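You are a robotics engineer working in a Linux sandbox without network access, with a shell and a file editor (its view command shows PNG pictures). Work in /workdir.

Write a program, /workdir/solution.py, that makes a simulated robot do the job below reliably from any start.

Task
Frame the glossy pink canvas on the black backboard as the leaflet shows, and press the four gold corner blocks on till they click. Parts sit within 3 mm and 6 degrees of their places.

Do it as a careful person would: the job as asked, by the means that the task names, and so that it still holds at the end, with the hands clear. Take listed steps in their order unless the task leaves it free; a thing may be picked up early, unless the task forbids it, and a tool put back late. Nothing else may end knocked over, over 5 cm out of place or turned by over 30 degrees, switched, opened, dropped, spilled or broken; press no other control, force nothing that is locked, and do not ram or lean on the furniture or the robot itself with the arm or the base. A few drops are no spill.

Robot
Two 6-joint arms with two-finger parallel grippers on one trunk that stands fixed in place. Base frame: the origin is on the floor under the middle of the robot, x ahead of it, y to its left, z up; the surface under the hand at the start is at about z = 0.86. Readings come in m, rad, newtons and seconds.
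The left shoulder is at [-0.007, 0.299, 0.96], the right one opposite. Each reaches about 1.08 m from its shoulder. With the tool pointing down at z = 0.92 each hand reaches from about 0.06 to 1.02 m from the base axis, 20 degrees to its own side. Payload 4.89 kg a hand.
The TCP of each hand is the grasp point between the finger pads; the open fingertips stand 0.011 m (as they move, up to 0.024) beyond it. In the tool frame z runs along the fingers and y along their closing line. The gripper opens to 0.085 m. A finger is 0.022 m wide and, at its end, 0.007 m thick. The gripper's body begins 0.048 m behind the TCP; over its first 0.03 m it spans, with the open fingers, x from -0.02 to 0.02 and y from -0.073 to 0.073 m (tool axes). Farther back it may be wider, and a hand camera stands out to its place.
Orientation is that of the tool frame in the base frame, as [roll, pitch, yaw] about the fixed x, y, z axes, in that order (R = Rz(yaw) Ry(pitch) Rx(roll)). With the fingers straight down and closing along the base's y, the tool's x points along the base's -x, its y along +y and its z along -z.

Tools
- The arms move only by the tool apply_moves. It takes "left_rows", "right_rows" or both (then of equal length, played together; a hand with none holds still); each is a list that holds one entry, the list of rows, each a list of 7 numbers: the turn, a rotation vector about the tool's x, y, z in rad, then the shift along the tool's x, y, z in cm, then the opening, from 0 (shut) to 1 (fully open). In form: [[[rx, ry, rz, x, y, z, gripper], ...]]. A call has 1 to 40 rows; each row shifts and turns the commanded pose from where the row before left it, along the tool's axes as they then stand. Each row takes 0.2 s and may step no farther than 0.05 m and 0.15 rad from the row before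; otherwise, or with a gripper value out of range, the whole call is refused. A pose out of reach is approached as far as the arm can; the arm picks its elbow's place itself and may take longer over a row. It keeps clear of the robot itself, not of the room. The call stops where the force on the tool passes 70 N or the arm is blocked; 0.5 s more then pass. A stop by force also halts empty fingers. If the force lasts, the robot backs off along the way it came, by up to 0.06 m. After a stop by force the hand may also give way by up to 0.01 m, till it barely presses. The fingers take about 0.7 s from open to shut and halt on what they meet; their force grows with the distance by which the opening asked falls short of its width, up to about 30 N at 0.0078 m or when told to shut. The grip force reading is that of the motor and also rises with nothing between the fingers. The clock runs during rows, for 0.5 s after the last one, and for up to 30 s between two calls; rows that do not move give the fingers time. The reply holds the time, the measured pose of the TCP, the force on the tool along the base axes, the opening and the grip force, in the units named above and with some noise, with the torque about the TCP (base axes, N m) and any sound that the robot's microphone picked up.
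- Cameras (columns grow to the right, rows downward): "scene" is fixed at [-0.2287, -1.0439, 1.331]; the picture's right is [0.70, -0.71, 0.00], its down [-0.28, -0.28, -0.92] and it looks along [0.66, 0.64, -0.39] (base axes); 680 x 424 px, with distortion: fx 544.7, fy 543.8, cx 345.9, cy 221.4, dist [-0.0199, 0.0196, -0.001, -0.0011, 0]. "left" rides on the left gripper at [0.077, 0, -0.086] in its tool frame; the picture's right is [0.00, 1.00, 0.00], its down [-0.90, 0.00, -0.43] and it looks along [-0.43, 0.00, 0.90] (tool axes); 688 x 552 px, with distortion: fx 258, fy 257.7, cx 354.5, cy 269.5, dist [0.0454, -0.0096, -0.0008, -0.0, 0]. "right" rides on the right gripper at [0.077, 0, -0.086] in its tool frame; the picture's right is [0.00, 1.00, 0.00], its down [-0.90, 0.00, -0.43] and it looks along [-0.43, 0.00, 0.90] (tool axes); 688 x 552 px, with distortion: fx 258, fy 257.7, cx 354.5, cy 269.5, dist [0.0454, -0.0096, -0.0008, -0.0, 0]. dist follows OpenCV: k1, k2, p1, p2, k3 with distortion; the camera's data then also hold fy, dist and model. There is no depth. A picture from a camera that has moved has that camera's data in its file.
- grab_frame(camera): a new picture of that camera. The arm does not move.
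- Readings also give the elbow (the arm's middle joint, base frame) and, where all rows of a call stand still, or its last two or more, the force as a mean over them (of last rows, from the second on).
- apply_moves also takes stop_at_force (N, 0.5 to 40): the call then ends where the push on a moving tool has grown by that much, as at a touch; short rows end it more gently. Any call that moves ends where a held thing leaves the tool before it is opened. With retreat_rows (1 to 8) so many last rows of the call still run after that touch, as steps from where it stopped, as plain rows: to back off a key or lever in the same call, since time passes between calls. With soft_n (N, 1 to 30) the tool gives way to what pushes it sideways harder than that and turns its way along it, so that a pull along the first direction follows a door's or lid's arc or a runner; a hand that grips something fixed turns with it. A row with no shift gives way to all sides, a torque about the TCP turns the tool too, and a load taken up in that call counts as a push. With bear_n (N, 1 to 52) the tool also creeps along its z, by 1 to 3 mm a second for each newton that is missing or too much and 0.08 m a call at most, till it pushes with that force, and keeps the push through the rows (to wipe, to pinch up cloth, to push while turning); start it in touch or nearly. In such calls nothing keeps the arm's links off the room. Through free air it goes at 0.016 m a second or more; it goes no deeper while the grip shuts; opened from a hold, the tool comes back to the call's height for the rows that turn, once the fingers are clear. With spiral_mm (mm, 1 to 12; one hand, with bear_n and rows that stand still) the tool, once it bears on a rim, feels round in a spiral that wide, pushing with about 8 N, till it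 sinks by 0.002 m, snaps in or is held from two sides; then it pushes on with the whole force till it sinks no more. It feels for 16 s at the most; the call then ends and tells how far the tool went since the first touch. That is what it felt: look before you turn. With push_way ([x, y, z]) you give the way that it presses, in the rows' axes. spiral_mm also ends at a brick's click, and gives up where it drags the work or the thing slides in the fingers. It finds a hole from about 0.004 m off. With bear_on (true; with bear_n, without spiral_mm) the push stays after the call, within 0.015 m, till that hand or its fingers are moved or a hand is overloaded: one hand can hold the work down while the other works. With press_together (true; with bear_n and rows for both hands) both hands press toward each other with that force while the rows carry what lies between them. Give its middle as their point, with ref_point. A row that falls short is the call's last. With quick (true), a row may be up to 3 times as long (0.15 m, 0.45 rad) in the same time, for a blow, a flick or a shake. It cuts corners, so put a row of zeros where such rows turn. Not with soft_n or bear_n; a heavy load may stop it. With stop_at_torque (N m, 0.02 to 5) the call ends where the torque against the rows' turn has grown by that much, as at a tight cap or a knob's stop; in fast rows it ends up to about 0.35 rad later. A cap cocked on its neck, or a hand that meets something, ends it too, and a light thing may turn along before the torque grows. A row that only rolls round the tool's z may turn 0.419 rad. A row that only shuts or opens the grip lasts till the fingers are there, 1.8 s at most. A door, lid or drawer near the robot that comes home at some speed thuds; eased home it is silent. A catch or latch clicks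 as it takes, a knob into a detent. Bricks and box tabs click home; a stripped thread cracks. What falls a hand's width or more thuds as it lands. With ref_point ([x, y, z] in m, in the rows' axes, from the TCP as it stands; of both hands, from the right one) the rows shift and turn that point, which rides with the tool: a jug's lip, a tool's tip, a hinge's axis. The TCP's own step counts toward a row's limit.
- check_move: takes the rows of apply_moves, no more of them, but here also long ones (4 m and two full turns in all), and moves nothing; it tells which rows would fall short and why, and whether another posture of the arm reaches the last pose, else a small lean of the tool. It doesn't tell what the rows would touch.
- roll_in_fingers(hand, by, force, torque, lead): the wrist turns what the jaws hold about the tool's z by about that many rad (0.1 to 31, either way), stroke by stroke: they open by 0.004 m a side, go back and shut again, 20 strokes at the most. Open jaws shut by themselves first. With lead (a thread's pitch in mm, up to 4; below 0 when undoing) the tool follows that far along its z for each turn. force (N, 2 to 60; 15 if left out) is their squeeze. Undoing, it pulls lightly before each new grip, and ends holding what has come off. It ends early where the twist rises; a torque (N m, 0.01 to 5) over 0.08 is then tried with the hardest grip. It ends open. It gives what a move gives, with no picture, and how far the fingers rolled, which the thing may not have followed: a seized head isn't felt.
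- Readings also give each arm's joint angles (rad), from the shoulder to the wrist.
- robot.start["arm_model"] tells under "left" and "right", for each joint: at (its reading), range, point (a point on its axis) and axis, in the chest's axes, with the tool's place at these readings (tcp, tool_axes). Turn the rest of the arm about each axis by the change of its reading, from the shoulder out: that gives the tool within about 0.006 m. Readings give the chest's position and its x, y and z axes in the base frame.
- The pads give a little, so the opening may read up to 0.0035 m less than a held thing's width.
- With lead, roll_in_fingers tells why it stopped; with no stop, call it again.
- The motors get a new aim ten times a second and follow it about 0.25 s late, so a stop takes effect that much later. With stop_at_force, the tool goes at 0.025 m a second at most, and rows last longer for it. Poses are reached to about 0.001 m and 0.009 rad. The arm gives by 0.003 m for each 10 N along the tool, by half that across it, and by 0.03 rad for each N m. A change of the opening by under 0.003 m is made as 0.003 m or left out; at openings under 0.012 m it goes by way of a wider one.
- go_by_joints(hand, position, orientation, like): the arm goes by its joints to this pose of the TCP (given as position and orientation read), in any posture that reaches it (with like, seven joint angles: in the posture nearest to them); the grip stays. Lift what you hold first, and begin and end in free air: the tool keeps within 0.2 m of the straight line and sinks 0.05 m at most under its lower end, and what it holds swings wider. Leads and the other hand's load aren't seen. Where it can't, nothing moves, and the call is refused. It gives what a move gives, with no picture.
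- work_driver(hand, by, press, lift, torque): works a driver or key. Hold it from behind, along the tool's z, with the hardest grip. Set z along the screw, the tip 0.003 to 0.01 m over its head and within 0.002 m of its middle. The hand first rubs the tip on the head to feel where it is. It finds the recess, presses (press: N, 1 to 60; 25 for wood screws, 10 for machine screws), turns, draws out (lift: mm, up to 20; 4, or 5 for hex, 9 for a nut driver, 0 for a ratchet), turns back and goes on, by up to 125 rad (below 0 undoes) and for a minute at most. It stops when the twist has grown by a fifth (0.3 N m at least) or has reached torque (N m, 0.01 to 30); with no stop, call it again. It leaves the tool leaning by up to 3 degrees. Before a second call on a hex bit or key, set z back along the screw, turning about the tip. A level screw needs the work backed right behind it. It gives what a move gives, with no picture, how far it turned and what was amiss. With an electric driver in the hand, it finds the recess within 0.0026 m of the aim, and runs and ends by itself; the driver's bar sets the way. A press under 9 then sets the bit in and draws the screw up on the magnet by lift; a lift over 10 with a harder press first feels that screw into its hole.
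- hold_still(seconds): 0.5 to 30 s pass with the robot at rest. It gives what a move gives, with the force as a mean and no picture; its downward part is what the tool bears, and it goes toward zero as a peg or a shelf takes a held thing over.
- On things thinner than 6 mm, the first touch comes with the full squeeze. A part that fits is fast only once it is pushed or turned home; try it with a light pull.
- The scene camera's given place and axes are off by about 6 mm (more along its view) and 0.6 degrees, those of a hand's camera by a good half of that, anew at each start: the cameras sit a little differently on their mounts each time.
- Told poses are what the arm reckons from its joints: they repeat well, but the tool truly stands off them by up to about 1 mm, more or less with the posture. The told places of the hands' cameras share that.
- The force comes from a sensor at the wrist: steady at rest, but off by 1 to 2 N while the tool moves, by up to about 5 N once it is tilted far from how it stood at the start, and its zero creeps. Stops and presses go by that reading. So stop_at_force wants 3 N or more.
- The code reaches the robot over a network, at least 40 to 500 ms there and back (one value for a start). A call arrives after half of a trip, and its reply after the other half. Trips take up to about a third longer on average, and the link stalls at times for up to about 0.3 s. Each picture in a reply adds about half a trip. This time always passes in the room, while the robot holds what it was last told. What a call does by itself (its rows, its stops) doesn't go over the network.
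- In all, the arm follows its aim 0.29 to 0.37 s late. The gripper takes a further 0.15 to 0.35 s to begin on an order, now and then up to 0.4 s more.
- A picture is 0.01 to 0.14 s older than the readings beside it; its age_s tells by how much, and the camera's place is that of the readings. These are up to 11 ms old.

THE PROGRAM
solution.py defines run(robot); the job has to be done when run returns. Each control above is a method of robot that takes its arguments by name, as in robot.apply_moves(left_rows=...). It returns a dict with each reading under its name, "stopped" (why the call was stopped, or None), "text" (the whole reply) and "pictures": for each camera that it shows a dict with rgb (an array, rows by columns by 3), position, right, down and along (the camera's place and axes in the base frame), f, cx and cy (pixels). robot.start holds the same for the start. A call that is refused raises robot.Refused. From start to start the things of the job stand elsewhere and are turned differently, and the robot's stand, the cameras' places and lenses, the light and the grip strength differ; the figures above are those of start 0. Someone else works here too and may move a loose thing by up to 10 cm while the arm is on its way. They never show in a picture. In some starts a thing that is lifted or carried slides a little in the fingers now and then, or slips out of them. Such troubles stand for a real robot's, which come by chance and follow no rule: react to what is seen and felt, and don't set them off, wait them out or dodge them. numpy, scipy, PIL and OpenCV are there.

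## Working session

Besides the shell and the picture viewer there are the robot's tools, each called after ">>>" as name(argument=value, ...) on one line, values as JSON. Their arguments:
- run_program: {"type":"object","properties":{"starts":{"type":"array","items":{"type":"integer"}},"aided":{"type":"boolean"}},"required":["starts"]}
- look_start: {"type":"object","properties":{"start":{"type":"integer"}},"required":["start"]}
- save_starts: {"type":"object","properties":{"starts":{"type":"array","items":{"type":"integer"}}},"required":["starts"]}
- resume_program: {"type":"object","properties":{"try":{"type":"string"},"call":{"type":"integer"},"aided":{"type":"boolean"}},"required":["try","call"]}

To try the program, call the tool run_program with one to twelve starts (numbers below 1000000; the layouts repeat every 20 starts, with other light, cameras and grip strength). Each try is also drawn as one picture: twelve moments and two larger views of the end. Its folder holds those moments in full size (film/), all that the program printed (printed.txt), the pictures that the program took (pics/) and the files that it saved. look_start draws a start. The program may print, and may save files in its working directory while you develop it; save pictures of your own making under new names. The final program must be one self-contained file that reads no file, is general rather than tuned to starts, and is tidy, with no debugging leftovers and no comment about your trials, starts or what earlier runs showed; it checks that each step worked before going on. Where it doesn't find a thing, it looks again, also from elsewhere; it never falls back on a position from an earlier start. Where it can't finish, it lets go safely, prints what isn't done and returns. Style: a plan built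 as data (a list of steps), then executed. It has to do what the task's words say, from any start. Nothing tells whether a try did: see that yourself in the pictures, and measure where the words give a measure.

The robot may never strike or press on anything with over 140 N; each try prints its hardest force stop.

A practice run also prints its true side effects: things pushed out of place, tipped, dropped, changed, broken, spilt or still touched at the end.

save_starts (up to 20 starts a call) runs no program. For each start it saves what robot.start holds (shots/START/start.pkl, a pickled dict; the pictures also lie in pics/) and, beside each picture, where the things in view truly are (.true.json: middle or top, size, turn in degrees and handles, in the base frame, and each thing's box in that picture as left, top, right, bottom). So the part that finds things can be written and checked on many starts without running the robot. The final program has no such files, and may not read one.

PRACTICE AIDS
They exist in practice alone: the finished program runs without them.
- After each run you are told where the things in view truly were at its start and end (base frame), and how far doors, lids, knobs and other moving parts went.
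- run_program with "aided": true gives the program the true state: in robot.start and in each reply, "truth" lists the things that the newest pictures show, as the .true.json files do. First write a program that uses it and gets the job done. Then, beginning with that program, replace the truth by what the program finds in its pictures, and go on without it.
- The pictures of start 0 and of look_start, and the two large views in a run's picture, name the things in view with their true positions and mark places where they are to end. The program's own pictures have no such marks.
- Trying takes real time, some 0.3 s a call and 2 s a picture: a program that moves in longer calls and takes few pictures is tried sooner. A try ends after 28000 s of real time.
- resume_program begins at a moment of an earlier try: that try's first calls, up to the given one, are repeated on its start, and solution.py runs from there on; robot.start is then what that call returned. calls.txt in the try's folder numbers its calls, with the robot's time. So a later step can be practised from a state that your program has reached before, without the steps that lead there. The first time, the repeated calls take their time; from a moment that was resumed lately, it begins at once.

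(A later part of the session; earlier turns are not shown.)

>>> run_program(starts=[100,101,102,103,104,105,106,107,108,109])

```text
start 100: the program ran to its end; ended at 770 s after 441 calls; force stops 0; side effects: none; picture: runs/027_start100/film.png
truly, at the start (base frame, m): frame backboard middle [0.393, -0.162, 0.876], turned -90.0 degrees; glossy pink canvas middle [0.388, 0.034, 0.899], turned -89.0 degrees; frame bar middle [0.406, -0.305, 0.883], turned 0.0 degrees; frame bar middle [0.395, -0.351, 0.883], turned -3.0 degrees; frame bar middle [0.401, -0.39, 0.883], turned 0.0 degrees; frame bar middle [0.443, -0.447, 0.883], turned -12.0 degrees; corner block middle [0.555, 0.118, 0.877], turned -15.0 degrees; corner block middle [0.537, 0.275, 0.873], turned 98.0 degrees; corner block middle [0.343, 0.2, 0.873], turned -116.0 degrees; corner block middle [0.654, -0.039, 0.873], turned -141.0 degrees; painting block middle [0.388, 0.034, 0.875], turned -89.0 degrees; stir stick middle [0.598, 0.177, 0.937], turned -35.0 degrees; corner block holder middle [0.517, 0.09, 0.87], turned -90.0 degrees; dust pick middle [0.605, 0.03, 0.865], turned 94.0 degrees; stir stick middle [0.604, 0.226, 0.937], turned -157.0 degrees; stir stick middle [0.643, 0.197, 0.937], turned 82.0 degrees
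truly, at the end (base frame, m): frame backboard middle [0.394, -0.162, 0.876], turned -90.0 degrees; glossy pink canvas middle [0.393, -0.162, 0.892], turned -90.0 degrees; frame bar middle [0.394, -0.071, 0.892], turned 0.0 degrees; frame bar middle [0.485, -0.163, 0.892], turned 90.0 degrees; frame bar middle [0.303, -0.162, 0.892], turned 90.0 degrees; frame bar middle [0.394, -0.253, 0.892], turned 0.0 degrees; corner block middle [0.484, -0.253, 0.898], turned 179.0 degrees; corner block middle [0.303, -0.071, 0.898], turned 0.0 degrees; corner block middle [0.302, -0.253, 0.898], turned 89.0 degrees; corner block middle [0.485, -0.071, 0.898], turned -180.0 degrees; alcohol spray bottle trigger middle [0.62, 0.341, 1.04], turned to -0.0 degrees (shut 0.0, open 20.0); alcohol spray bottle middle [0.61, 0.37, 0.972], turned 110.0 degrees; framing leaflet middle [0.425, -0.731, 0.993], turned -105.0 degrees; stir stick middle [0.643, 0.197, 0.937], turned 82.0 degrees; brush case lid middle [0.686, -0.497, 0.898], turned to -0.0 degrees (shut 0.0, open 105.0); stick pot middle [0.615, 0.2, 0.895], turned 90.0 degrees
truly, parts that move: alcohol spray bottle trigger turns from 0 (shut) to 20 (open) degrees: -0 at the start, -0 to -0 on the way, -0 at the end; brush case lid turns from 0 (shut) to 105 (open) degrees: -0 at the start, -0 to -0 on the way, -0 at the end; heat gun switch slides from 0 (shut) to 12 (open) mm: 0 at the start, 0 to 0 on the way, 0 at the end
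Setback while trying to set the near left block: stopped in row 5 (left hand): the held thing left the tool; the commanded pose is now the measured one.
The canvas is framed and the four corner blocks have clicked.

start 101: the program ran to its end; ended at 675 s after 400 calls; force stops 0; side effects: none; picture: runs/027_start101/film.png
truly, at the start (base frame, m): frame backboard middle [0.478, -0.006, 0.876], turned -88.0 degrees; glossy pink canvas middle [0.411, 0.213, 0.899], turned -97.0 degrees; frame bar middle [0.445, -0.155, 0.883], turned 4.0 degrees; frame bar middle [0.42, -0.206, 0.883], turned 1.0 degrees; frame bar middle [0.446, -0.242, 0.883], turned -1.0 degrees; frame bar middle [0.488, -0.283, 0.883], turned 1.0 degrees; corner block middle [0.481, 0.369, 0.873], turned 22.0 degrees; corner block middle [0.565, 0.296, 0.878], turned -4.0 degrees; corner block middle [0.676, 0.015, 0.873], turned 16.0 degrees; corner block middle [0.551, 0.19, 0.878], turned -2.0 degrees; stir stick middle [0.648, 0.327, 0.937], turned -35.0 degrees; corner block holder middle [0.54, 0.234, 0.87], turned -94.0 degrees; stir stick middle [0.654, 0.376, 0.937], turned -157.0 degrees; painting block middle [0.411, 0.213, 0.875], turned -97.0 degrees; stir stick middle [0.693, 0.347, 0.937], turned 82.0 degrees; alcohol spray bottle trigger middle [0.67, 0.491, 1.04], turned to -0.0 degrees (shut 0.0, open 20.0)
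truly, at the end (base frame, m): frame backboard middle [0.478, -0.005, 0.876], turned -88.0 degrees; glossy pink canvas middle [0.477, -0.005, 0.892], turned -88.0 degrees; frame bar middle [0.476, 0.085, 0.892], turned 2.0 degrees; frame bar middle [0.388, -0.008, 0.892], turned -88.0 degrees; frame bar middle [0.57, -0.003, 0.892], turned -88.0 degrees; frame bar middle [0.48, -0.096, 0.892], turned 2.0 degrees; corner block middle [0.39, -0.099, 0.898], turned 92.0 degrees; corner block middle [0.385, 0.083, 0.898], turned 92.0 degrees; corner block middle [0.572, -0.094, 0.898], turned -178.0 degrees; corner block middle [0.567, 0.088, 0.898], turned 2.0 degrees; framing leaflet middle [0.478, -0.567, 0.993], turned -103.0 degrees; alcohol spray bottle trigger middle [0.67, 0.491, 1.04], turned to -0.0 degrees (shut 0.0, open 20.0); painting block middle [0.411, 0.213, 0.875], turned -97.0 degrees; stir stick middle [0.654, 0.376, 0.937], turned -157.0 degrees; alcohol spray bottle middle [0.66, 0.52, 0.972], turned 110.0 degrees; corner block holder middle [0.54, 0.234, 0.87], turned -94.0 degrees
truly, parts that move: alcohol spray bottle trigger turns from 0 (shut) to 20 (open) degrees: -0 at the start, -0 to -0 on the way, -0 at the end; brush case lid turns from 0 (shut) to 105 (open) degrees: -0 at the start, -0 to -0 on the way, -0 at the end
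The canvas is framed and the four corner blocks have clicked.

start 102: the program ran to its end; ended at 654 s after 395 calls; force stops 0; side effects: none; picture: runs/027_start102/film.png
truly, at the start (base frame, m): frame backboard middle [0.457, -0.106, 0.876], turned -92.0 degrees; glossy pink canvas middle [0.427, 0.12, 0.899], turned -87.0 degrees; frame bar middle [0.48, -0.247, 0.883], turned -6.0 degrees; frame bar middle [0.502, -0.296, 0.883], turned 4.0 degrees; frame bar middle [0.441, -0.342, 0.883], turned 1.0 degrees; frame bar middle [0.45, -0.406, 0.883], turned -1.0 degrees; corner block middle [0.491, 0.345, 0.873], turned 59.0 degrees; corner block middle [0.473, 0.269, 0.873], turned 124.0 degrees; corner block middle [0.649, -0.123, 0.873], turned -27.0 degrees; corner block middle [0.72, 0.033, 0.873], turned 62.0 degrees; painting block middle [0.427, 0.12, 0.875], turned -87.0 degrees; corner block holder middle [0.567, 0.14, 0.87], turned -90.0 degrees; framing leaflet middle [0.485, -0.665, 0.993], turned -101.0 degrees; brush case lid middle [0.736, -0.447, 0.898], turned to -0.0 degrees (shut 0.0, open 105.0); dust pick middle [0.655, 0.08, 0.865], turned 94.0 degrees; stir stick middle [0.654, 0.276, 0.937], turned -157.0 degrees
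truly, at the end (base frame, m): frame backboard middle [0.457, -0.105, 0.876], turned -92.0 degrees; glossy pink canvas middle [0.457, -0.105, 0.892], turned -92.0 degrees; frame bar middle [0.366, -0.102, 0.892], turned 88.0 degrees; frame bar middle [0.46, -0.014, 0.892], turned -2.0 degrees; frame bar middle [0.548, -0.109, 0.892], turned 88.0 degrees; frame bar middle [0.454, -0.196, 0.892], turned -2.0 degrees; corner block middle [0.545, -0.199, 0.898], turned 178.0 degrees; corner block middle [0.363, -0.193, 0.898], turned 88.0 degrees; corner block middle [0.551, -0.017, 0.898], turned 178.0 degrees; corner block middle [0.369, -0.011, 0.898], turned 88.0 degrees; framing leaflet middle [0.485, -0.665, 0.993], turned -101.0 degrees; alcohol spray bottle middle [0.66, 0.42, 0.972], turned 110.0 degrees; painting block middle [0.427, 0.12, 0.875], turned -87.0 degrees
truly, parts that move: brush case lid turns from 0 (shut) to 105 (open) degrees: -0 at the start, -0 to -0 on the way, -0 at the end; alcohol spray bottle trigger turns from 0 (shut) to 20 (open) degrees: -0 at the start, -0 to -0 on the way, -0 at the end; heat gun switch slides from 0 (shut) to 12 (open) mm: 0 at the start, 0 to 0 on the way, 0 at the end
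The canvas is framed and the four corner blocks have clicked.

start 103: the program ran to its end; ended at 639 s after 427 calls; force stops 0; side effects: none; picture: runs/027_start103/film.png
truly, at the start (base frame, m): frame backboard middle [0.459, -0.148, 0.876], turned -87.0 degrees; glossy pink canvas middle [0.426, 0.057, 0.899], turned -88.0 degrees; frame bar middle [0.477, -0.294, 0.883], turned -5.0 degrees; frame bar middle [0.465, -0.343, 0.883], turned 2.0 degrees; frame bar middle [0.468, -0.389, 0.883], turned 6.0 degrees; frame bar middle [0.484, -0.446, 0.883], turned 4.0 degrees; corner block middle [0.62, -0.01, 0.873], turned 42.0 degrees; corner block middle [0.452, 0.167, 0.873], turned -29.0 degrees; corner block middle [0.594, -0.09, 0.873], turned 164.0 degrees; corner block middle [0.622, -0.223, 0.873], turned 89.0 degrees; framing leaflet middle [0.478, -0.732, 0.993], turned -104.0 degrees; painting block middle [0.426, 0.057, 0.875], turned -88.0 degrees; stir stick middle [0.648, 0.177, 0.937], turned -35.0 degrees; corner block holder middle [0.567, 0.09, 0.87], turned -90.0 degrees; brush case lid middle [0.736, -0.497, 0.898], turned to -0.0 degrees (shut 0.0, open 105.0); stir stick middle [0.654, 0.226, 0.937], turned -157.0 degrees
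truly, at the end (base frame, m): frame backboard middle [0.46, -0.149, 0.876], turned -87.0 degrees; glossy pink canvas middle [0.46, -0.149, 0.892], turned -87.0 degrees; frame bar middle [0.55, -0.145, 0.892], turned -88.0 degrees; frame bar middle [0.456, -0.058, 0.892], turned 3.0 degrees; frame bar middle [0.369, -0.154, 0.892], turned -88.0 degrees; frame bar middle [0.464, -0.24, 0.892], turned 3.0 degrees; corner block middle [0.547, -0.054, 0.898], turned -177.0 degrees; corner block middle [0.373, -0.244, 0.898], turned 93.0 degrees; corner block middle [0.365, -0.062, 0.898], turned -87.0 degrees; corner block middle [0.555, -0.236, 0.898], turned 3.0 degrees; framing leaflet middle [0.478, -0.732, 0.993], turned -104.0 degrees; stir stick middle [0.654, 0.226, 0.937], turned -157.0 degrees; stir stick middle [0.648, 0.177, 0.937], turned -35.0 degrees
truly, parts that move: brush case lid turns from 0 (shut) to 105 (open) degrees: -0 at the start, -0 to -0 on the way, -0 at the end; alcohol spray bottle trigger turns from 0 (shut) to 20 (open) degrees: -0 at the start, -0 to -0 on the way, -0 at the end; heat gun switch slides from 0 (shut) to 12 (open) mm: 0 at the start, 0 to 0 on the way, 0 at the end
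The canvas is framed and the four corner blocks have clicked.

start 104: the program ran to its end; ended at 705 s after 447 calls; force stops 0; side effects: none; picture: runs/027_start104/film.png
truly, at the start (base frame, m): frame backboard middle [0.405, -0.147, 0.876], turned -88.0 degrees; glossy pink canvas middle [0.388, 0.065, 0.899], turned -90.0 degrees; frame bar middle [0.45, -0.287, 0.883], turned 7.0 degrees; frame bar middle [0.454, -0.344, 0.883], turned -7.0 degrees; frame bar middle [0.457, -0.421, 0.883], turned 10.0 degrees; frame bar middle [0.402, -0.476, 0.883], turned 179.0 degrees; corner block middle [0.656, -0.022, 0.873], turned 80.0 degrees; corner block middle [0.413, 0.258, 0.873], turned -178.0 degrees; corner block middle [0.335, 0.215, 0.873], turned -164.0 degrees; corner block middle [0.58, -0.123, 0.873], turned -62.0 degrees; stir stick middle [0.598, 0.177, 0.937], turned -35.0 degrees; painting block middle [0.388, 0.065, 0.875], turned -90.0 degrees; brush case lid middle [0.686, -0.497, 0.898], turned to -0.0 degrees (shut 0.0, open 105.0); corner block holder middle [0.517, 0.09, 0.87], turned -90.0 degrees; stir stick middle [0.604, 0.226, 0.937], turned -157.0 degrees; stir stick middle [0.643, 0.197, 0.937], turned 82.0 degrees
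truly, at the end (base frame, m): frame backboard middle [0.405, -0.148, 0.876], turned -88.0 degrees; glossy pink canvas middle [0.405, -0.148, 0.892], turned -88.0 degrees; frame bar middle [0.496, -0.145, 0.892], turned -88.0 degrees; frame bar middle [0.402, -0.057, 0.892], turned 2.0 degrees; frame bar middle [0.315, -0.15, 0.892], turned -88.0 degrees; frame bar middle [0.408, -0.239, 0.892], turned -178.0 degrees; corner block middle [0.311, -0.06, 0.898], turned 92.0 degrees; corner block middle [0.317, -0.242, 0.898], turned 91.0 degrees; corner block middle [0.499, -0.236, 0.898], turned -178.0 degrees; corner block middle [0.493, -0.054, 0.898], turned -178.0 degrees; alcohol spray bottle trigger middle [0.62, 0.341, 1.04], turned to -0.0 degrees (shut 0.0, open 20.0); alcohol spray bottle middle [0.61, 0.37, 0.972], turned 110.0 degrees; stir stick middle [0.604, 0.226, 0.937], turned -157.0 degrees; framing leaflet middle [0.428, -0.732, 0.993], turned -104.0 degrees; stir stick middle [0.598, 0.177, 0.937], turned -35.0 degrees; stir stick middle [0.643, 0.197, 0.937], turned 82.0 degrees
truly, parts that move: brush case lid turns from 0 (shut) to 105 (open) degrees: -0 at the start, -0 to -0 on the way, -0 at the end; alcohol spray bottle trigger turns from 0 (shut) to 20 (open) degrees: -0 at the start, -0 to -0 on the way, -0 at the end; heat gun switch slides from 0 (shut) to 12 (open) mm: 0 at the start, 0 to 0 on the way, 0 at the end
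Setback while trying to set the near left block: stopped in row 2 (right hand): the held thing left the tool; the commanded pose is now the measured one.
The canvas is framed and the four corner blocks have clicked.

start 105: the program ran to its end; ended at 769 s after 396 calls; force stops 0; side effects: none; picture: runs/027_start105/film.png
truly, at the start (base frame, m): frame backboard middle [0.49, 0.053, 0.876], turned -7.0 degrees; glossy pink canvas middle [0.478, 0.261, 0.899], turned -90.0 degrees; frame bar middle [0.522, -0.088, 0.883], turned -2.0 degrees; frame bar middle [0.501, -0.153, 0.883], turned -175.0 degrees; frame bar middle [0.527, -0.2, 0.883], turned -2.0 degrees; frame bar middle [0.485, -0.254, 0.883], turned 5.0 degrees; corner block middle [0.7, 0.09, 0.873], turned -78.0 degrees; corner block middle [0.758, 0.206, 0.873], turned -144.0 degrees; corner block middle [0.504, 0.432, 0.873], turned 91.0 degrees; corner block middle [0.585, 0.263, 0.877], turned -130.0 degrees; stir stick middle [0.698, 0.377, 0.937], turned -35.0 degrees; corner block holder middle [0.617, 0.29, 0.87], turned -90.0 degrees; stir stick middle [0.704, 0.426, 0.937], turned -157.0 degrees; stir stick middle [0.743, 0.397, 0.937], turned 82.0 degrees; dust pick middle [0.705, 0.23, 0.865], turned 94.0 degrees; alcohol spray bottle trigger middle [0.72, 0.541, 1.04], turned to -0.0 degrees (shut 0.0, open 20.0)
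truly, at the end (base frame, m): frame backboard middle [0.49, 0.054, 0.876], turned -7.0 degrees; glossy pink canvas middle [0.49, 0.054, 0.892], turned -97.0 degrees; frame bar middle [0.399, 0.065, 0.892], turned 83.0 degrees; frame bar middle [0.58, 0.043, 0.892], turned -97.0 degrees; frame bar middle [0.501, 0.145, 0.892], turned -7.0 degrees; frame bar middle [0.478, -0.036, 0.892], turned -7.0 degrees; corner block middle [0.411, 0.156, 0.898], turned 83.0 degrees; corner block middle [0.591, 0.133, 0.898], turned -7.0 degrees; corner block middle [0.388, -0.025, 0.898], turned 83.0 degrees; corner block middle [0.569, -0.047, 0.898], turned 172.0 degrees; framing leaflet middle [0.515, -0.514, 0.993], turned -104.0 degrees; painting block middle [0.478, 0.261, 0.875], turned -90.0 degrees; alcohol spray bottle trigger middle [0.72, 0.541, 1.04], turned to -0.0 degrees (shut 0.0, open 20.0); stir stick middle [0.698, 0.377, 0.937], turned -35.0 degrees; stir stick middle [0.704, 0.426, 0.937], turned -157.0 degrees; corner block holder middle [0.617, 0.29, 0.87], turned -90.0 degrees
truly, parts that move: alcohol spray bottle trigger turns from 0 (shut) to 20 (open) degrees: -0 at the start, -0 to -0 on the way, -0 at the end; brush case lid turns from 0 (shut) to 105 (open) degrees: -0 at the start, -0 to -0 on the way, -0 at the end
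The canvas is framed and the four corner blocks have clicked.

start 106: the program ran to its end; ended at 821 s after 458 calls; force stops 0; side effects: none; picture: runs/027_start106/film.png
truly, at the start (base frame, m): frame backboard middle [0.5, -0.146, 0.876], turned -176.0 degrees; glossy pink canvas middle [0.463, 0.064, 0.899], turned -99.0 degrees; frame bar middle [0.52, -0.301, 0.883], turned 1.0 degrees; frame bar middle [0.494, -0.347, 0.883], turned 2.0 degrees; frame bar middle [0.49, -0.394, 0.883], turned 1.0 degrees; frame bar middle [0.565, -0.443, 0.883], turned 177.0 degrees; corner block middle [0.734, 0.118, 0.873], turned -3.0 degrees; corner block middle [0.458, 0.225, 0.873], turned 23.0 degrees; corner block middle [0.75, -0.003, 0.877], turned -123.0 degrees; corner block middle [0.695, -0.12, 0.873], turned -74.0 degrees; painting block middle [0.463, 0.064, 0.875], turned -99.0 degrees; corner block holder middle [0.617, 0.09, 0.87], turned -90.0 degrees; stir stick middle [0.698, 0.177, 0.937], turned -35.0 degrees; stir stick middle [0.704, 0.226, 0.937], turned -157.0 degrees; stir stick middle [0.743, 0.197, 0.937], turned 82.0 degrees; brush case lid middle [0.786, -0.497, 0.898], turned to -0.0 degrees (shut 0.0, open 105.0)
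truly, at the end (base frame, m): frame backboard middle [0.5, -0.146, 0.876], turned -176.0 degrees; glossy pink canvas middle [0.501, -0.146, 0.892], turned -86.0 degrees; frame bar middle [0.41, -0.153, 0.892], turned -86.0 degrees; frame bar middle [0.591, -0.14, 0.892], turned -86.0 degrees; frame bar middle [0.494, -0.055, 0.892], turned 4.0 degrees; frame bar middle [0.507, -0.236, 0.892], turned -176.0 degrees; corner block middle [0.403, -0.062, 0.898], turned 95.0 degrees; corner block middle [0.416, -0.243, 0.898], turned 94.0 degrees; corner block middle [0.598, -0.231, 0.898], turned -176.0 degrees; corner block middle [0.585, -0.049, 0.898], turned -176.0 degrees; alcohol spray bottle trigger middle [0.72, 0.341, 1.04], turned to -0.0 degrees (shut 0.0, open 20.0); framing leaflet middle [0.526, -0.717, 0.993], turned -103.0 degrees; alcohol spray bottle middle [0.71, 0.37, 0.972], turned 110.0 degrees
truly, parts that move: brush case lid turns from 0 (shut) to 105 (open) degrees: -0 at the start, -0 to -0 on the way, -0 at the end; alcohol spray bottle trigger turns from 0 (shut) to 20 (open) degrees: -0 at the start, -0 to -0 on the way, -0 at the end; heat gun switch slides from 0 (shut) to 12 (open) mm: 0 at the start, 0 to 0 on the way, 0 at the end
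Setback while trying to set the near left block: the corner block does not sit in the fingers as it should.
The canvas is framed and the four corner blocks have clicked.

start 107: the program ran to its end; ended at 909 s after 437 calls; force stops 0; side effects: none; picture: runs/027_start107/film.png
truly, at the start (base frame, m): frame backboard middle [0.447, -0.002, 0.876], turned -89.0 degrees; glossy pink canvas middle [0.413, 0.231, 0.899], turned -97.0 degrees; frame bar middle [0.437, -0.155, 0.883], turned 0.0 degrees; frame bar middle [0.455, -0.195, 0.883], turned 0.0 degrees; frame bar middle [0.436, -0.244, 0.883], turned 5.0 degrees; frame bar middle [0.482, -0.296, 0.883], turned -5.0 degrees; corner block middle [0.415, 0.386, 0.873], turned 176.0 degrees; corner block middle [0.591, 0.433, 0.873], turned 51.0 degrees; corner block middle [0.682, 0.051, 0.873], turned -124.0 degrees; corner block middle [0.642, -0.051, 0.873], turned -170.0 degrees; stir stick middle [0.648, 0.327, 0.937], turned -35.0 degrees; stir stick middle [0.654, 0.376, 0.937], turned -157.0 degrees; brush case lid middle [0.736, -0.347, 0.898], turned to -0.0 degrees (shut 0.0, open 105.0); corner block holder middle [0.567, 0.24, 0.87], turned -90.0 degrees; stir stick middle [0.693, 0.347, 0.937], turned 82.0 degrees; painting block middle [0.413, 0.231, 0.875], turned -97.0 degrees
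truly, at the end (base frame, m): frame backboard middle [0.447, -0.001, 0.876], turned -89.0 degrees; glossy pink canvas middle [0.447, 0.0, 0.892], turned -89.0 degrees; frame bar middle [0.356, -0.002, 0.892], turned -89.0 degrees; frame bar middle [0.539, 0.0, 0.892], turned -89.0 degrees; frame bar middle [0.447, 0.09, 0.892], turned 1.0 degrees; frame bar middle [0.449, -0.092, 0.892], turned 1.0 degrees; corner block middle [0.357, -0.093, 0.898], turned 91.0 degrees; corner block middle [0.356, 0.089, 0.898], turned 1.0 degrees; corner block middle [0.538, 0.091, 0.898], turned 1.0 degrees; corner block middle [0.539, -0.091, 0.898], turned 1.0 degrees; framing leaflet middle [0.47, -0.554, 0.993], turned -103.0 degrees; alcohol spray bottle trigger middle [0.67, 0.491, 1.04], turned to -0.0 degrees (shut 0.0, open 20.0); painting block middle [0.413, 0.231, 0.875], turned -97.0 degrees; stir stick middle [0.654, 0.376, 0.937], turned -157.0 degrees; stir stick middle [0.648, 0.327, 0.937], turned -35.0 degrees; alcohol spray bottle middle [0.66, 0.52, 0.972], turned 110.0 degrees
truly, parts that move: brush case lid turns from 0 (shut) to 105 (open) degrees: -0 at the start, -0 to -0 on the way, -0 at the end; alcohol spray bottle trigger turns from 0 (shut) to 20 (open) degrees: -0 at the start, -0 to -0 on the way, -0 at the end; heat gun switch slides from 0 (shut) to 12 (open) mm: 0 at the start, 0 to 0 on the way, 0 at the end
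Setback while trying to set the near left block: the corner block does not sit in its place.
The canvas is framed and the four corner blocks have clicked.

start 108: the program ran to its end; ended at 731 s after 458 calls; force stops 0; side effects: none; picture: runs/027_start108/film.png
truly, at the start (base frame, m): frame backboard middle [0.407, 0.014, 0.876], turned 1.0 degrees; glossy pink canvas middle [0.377, 0.23, 0.899], turned -94.0 degrees; frame bar middle [0.601, -0.016, 0.883], turned -90.0 degrees; frame bar middle [0.428, -0.206, 0.883], turned 12.0 degrees; frame bar middle [0.397, -0.145, 0.883], turned 178.0 degrees; frame bar middle [0.396, -0.279, 0.883], turned 12.0 degrees; corner block middle [0.618, 0.172, 0.879], turned -144.0 degrees; corner block middle [0.53, 0.396, 0.873], turned -47.0 degrees; corner block middle [0.631, 0.238, 0.879], turned -158.0 degrees; corner block middle [0.515, 0.342, 0.878], turned 102.0 degrees; alcohol spray bottle trigger middle [0.62, 0.491, 1.04], turned to -0.0 degrees (shut 0.0, open 20.0); stir stick middle [0.604, 0.376, 0.937], turned -157.0 degrees; stir stick middle [0.598, 0.327, 0.937], turned -35.0 degrees; stir stick middle [0.643, 0.347, 0.937], turned 82.0 degrees; alcohol spray bottle middle [0.61, 0.52, 0.972], turned 110.0 degrees; stick pot middle [0.615, 0.35, 0.895], turned 90.0 degrees
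truly, at the end (base frame, m): frame backboard middle [0.407, 0.014, 0.876], turned 1.0 degrees; glossy pink canvas middle [0.407, 0.014, 0.892], turned -89.0 degrees; frame bar middle [0.408, -0.077, 0.892], turned -180.0 degrees; frame bar middle [0.406, 0.105, 0.892], turned 1.0 degrees; frame bar middle [0.316, 0.013, 0.892], turned 91.0 degrees; frame bar middle [0.498, 0.015, 0.892], turned -90.0 degrees; corner block middle [0.317, -0.078, 0.898], turned 90.0 degrees; corner block middle [0.497, 0.106, 0.898], turned 91.0 degrees; corner block middle [0.499, -0.076, 0.898], turned -180.0 degrees; corner block middle [0.315, 0.104, 0.898], turned 1.0 degrees; framing leaflet middle [0.419, -0.58, 0.993], turned -104.0 degrees; stir stick middle [0.604, 0.376, 0.937], turned -157.0 degrees; stir stick middle [0.598, 0.327, 0.937], turned -35.0 degrees; painting block middle [0.377, 0.23, 0.875], turned -94.0 degrees; stir stick middle [0.643, 0.347, 0.937], turned 82.0 degrees; stick pot middle [0.615, 0.35, 0.895], turned 90.0 degrees
truly, parts that move: alcohol spray bottle trigger turns from 0 (shut) to 20 (open) degrees: -0 at the start, -0 to -0 on the way, -0 at the end; brush case lid turns from 0 (shut) to 105 (open) degrees: -0 at the start, -0 to -0 on the way, -0 at the end; heat gun switch slides from 0 (shut) to 12 (open) mm: 0 at the start, 0 to 0 on the way, 0 at the end
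Setback while trying to set the right bar: stopped in row 5 (right hand): the held thing left the tool; the commanded pose is now the measured one.
The canvas is framed and the four corner blocks have clicked.

start 109: the program ran to its end; ended at 638 s after 395 calls; force stops 0; side effects: none; picture: runs/027_start109/film.png
truly, at the start (base frame, m): frame backboard middle [0.45, -0.041, 0.876], turned -95.0 degrees; glossy pink canvas middle [0.446, 0.18, 0.899], turned -93.0 degrees; frame bar middle [0.481, -0.198, 0.883], turned 6.0 degrees; frame bar middle [0.44, -0.254, 0.883], turned 1.0 degrees; frame bar middle [0.448, -0.297, 0.883], turned -1.0 degrees; frame bar middle [0.425, -0.34, 0.883], turned 1.0 degrees; corner block middle [0.704, 0.029, 0.873], turned -41.0 degrees; corner block middle [0.632, 0.164, 0.879], turned -176.0 degrees; corner block middle [0.453, 0.375, 0.873], turned 75.0 degrees; corner block middle [0.638, -0.055, 0.873], turned 65.0 degrees; stir stick middle [0.648, 0.277, 0.937], turned -35.0 degrees; corner block holder middle [0.567, 0.19, 0.87], turned -90.0 degrees; painting block middle [0.446, 0.18, 0.875], turned -93.0 degrees; stir stick middle [0.654, 0.326, 0.937], turned -157.0 degrees; stir stick middle [0.693, 0.297, 0.937], turned 82.0 degrees; dust pick middle [0.655, 0.13, 0.865], turned 1.0 degrees
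truly, at the end (base frame, m): frame backboard middle [0.45, -0.04, 0.876], turned -95.0 degrees; glossy pink canvas middle [0.45, -0.04, 0.892], turned -95.0 degrees; frame bar middle [0.457, 0.051, 0.892], turned -5.0 degrees; frame bar middle [0.541, -0.047, 0.892], turned 86.0 degrees; frame bar middle [0.359, -0.032, 0.892], turned 86.0 degrees; frame bar middle [0.442, -0.13, 0.892], turned -5.0 degrees; corner block middle [0.366, 0.058, 0.898], turned 86.0 degrees; corner block middle [0.533, -0.138, 0.898], turned 175.0 degrees; corner block middle [0.352, -0.123, 0.898], turned 85.0 degrees; corner block middle [0.548, 0.044, 0.898], turned 176.0 degrees; framing leaflet middle [0.466, -0.632, 0.993], turned -104.0 degrees; alcohol spray bottle trigger middle [0.67, 0.441, 1.04], turned to -0.0 degrees (shut 0.0, open 20.0); alcohol spray bottle middle [0.66, 0.47, 0.972], turned 110.0 degrees; stir stick middle [0.654, 0.326, 0.937], turned -157.0 degrees; painting block middle [0.446, 0.18, 0.875], turned -93.0 degrees; stir stick middle [0.648, 0.277, 0.937], turned -35.0 degrees
truly, parts that move: alcohol spray bottle trigger turns from 0 (shut) to 20 (open) degrees: -0 at the start, -0 to -0 on the way, -0 at the end; brush case lid turns from 0 (shut) to 105 (open) degrees: -0 at the start, -0 to -0 on the way, -0 at the end; heat gun switch slides from 0 (shut) to 12 (open) mm: 0 at the start, 0 to 0 on the way, 0 at the end
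The canvas is framed and the four corner blocks have clicked.
```

```bash
cd /workdir/runs; ls 027_start105; head -c 400 027_start105/printed.txt; grep -c . 027_start105/calls.txt
```

```text
calls.txt
film
film.png
pics
printed.txt
solution.py
The canvas is framed and the four corner blocks have clicked.
396
```

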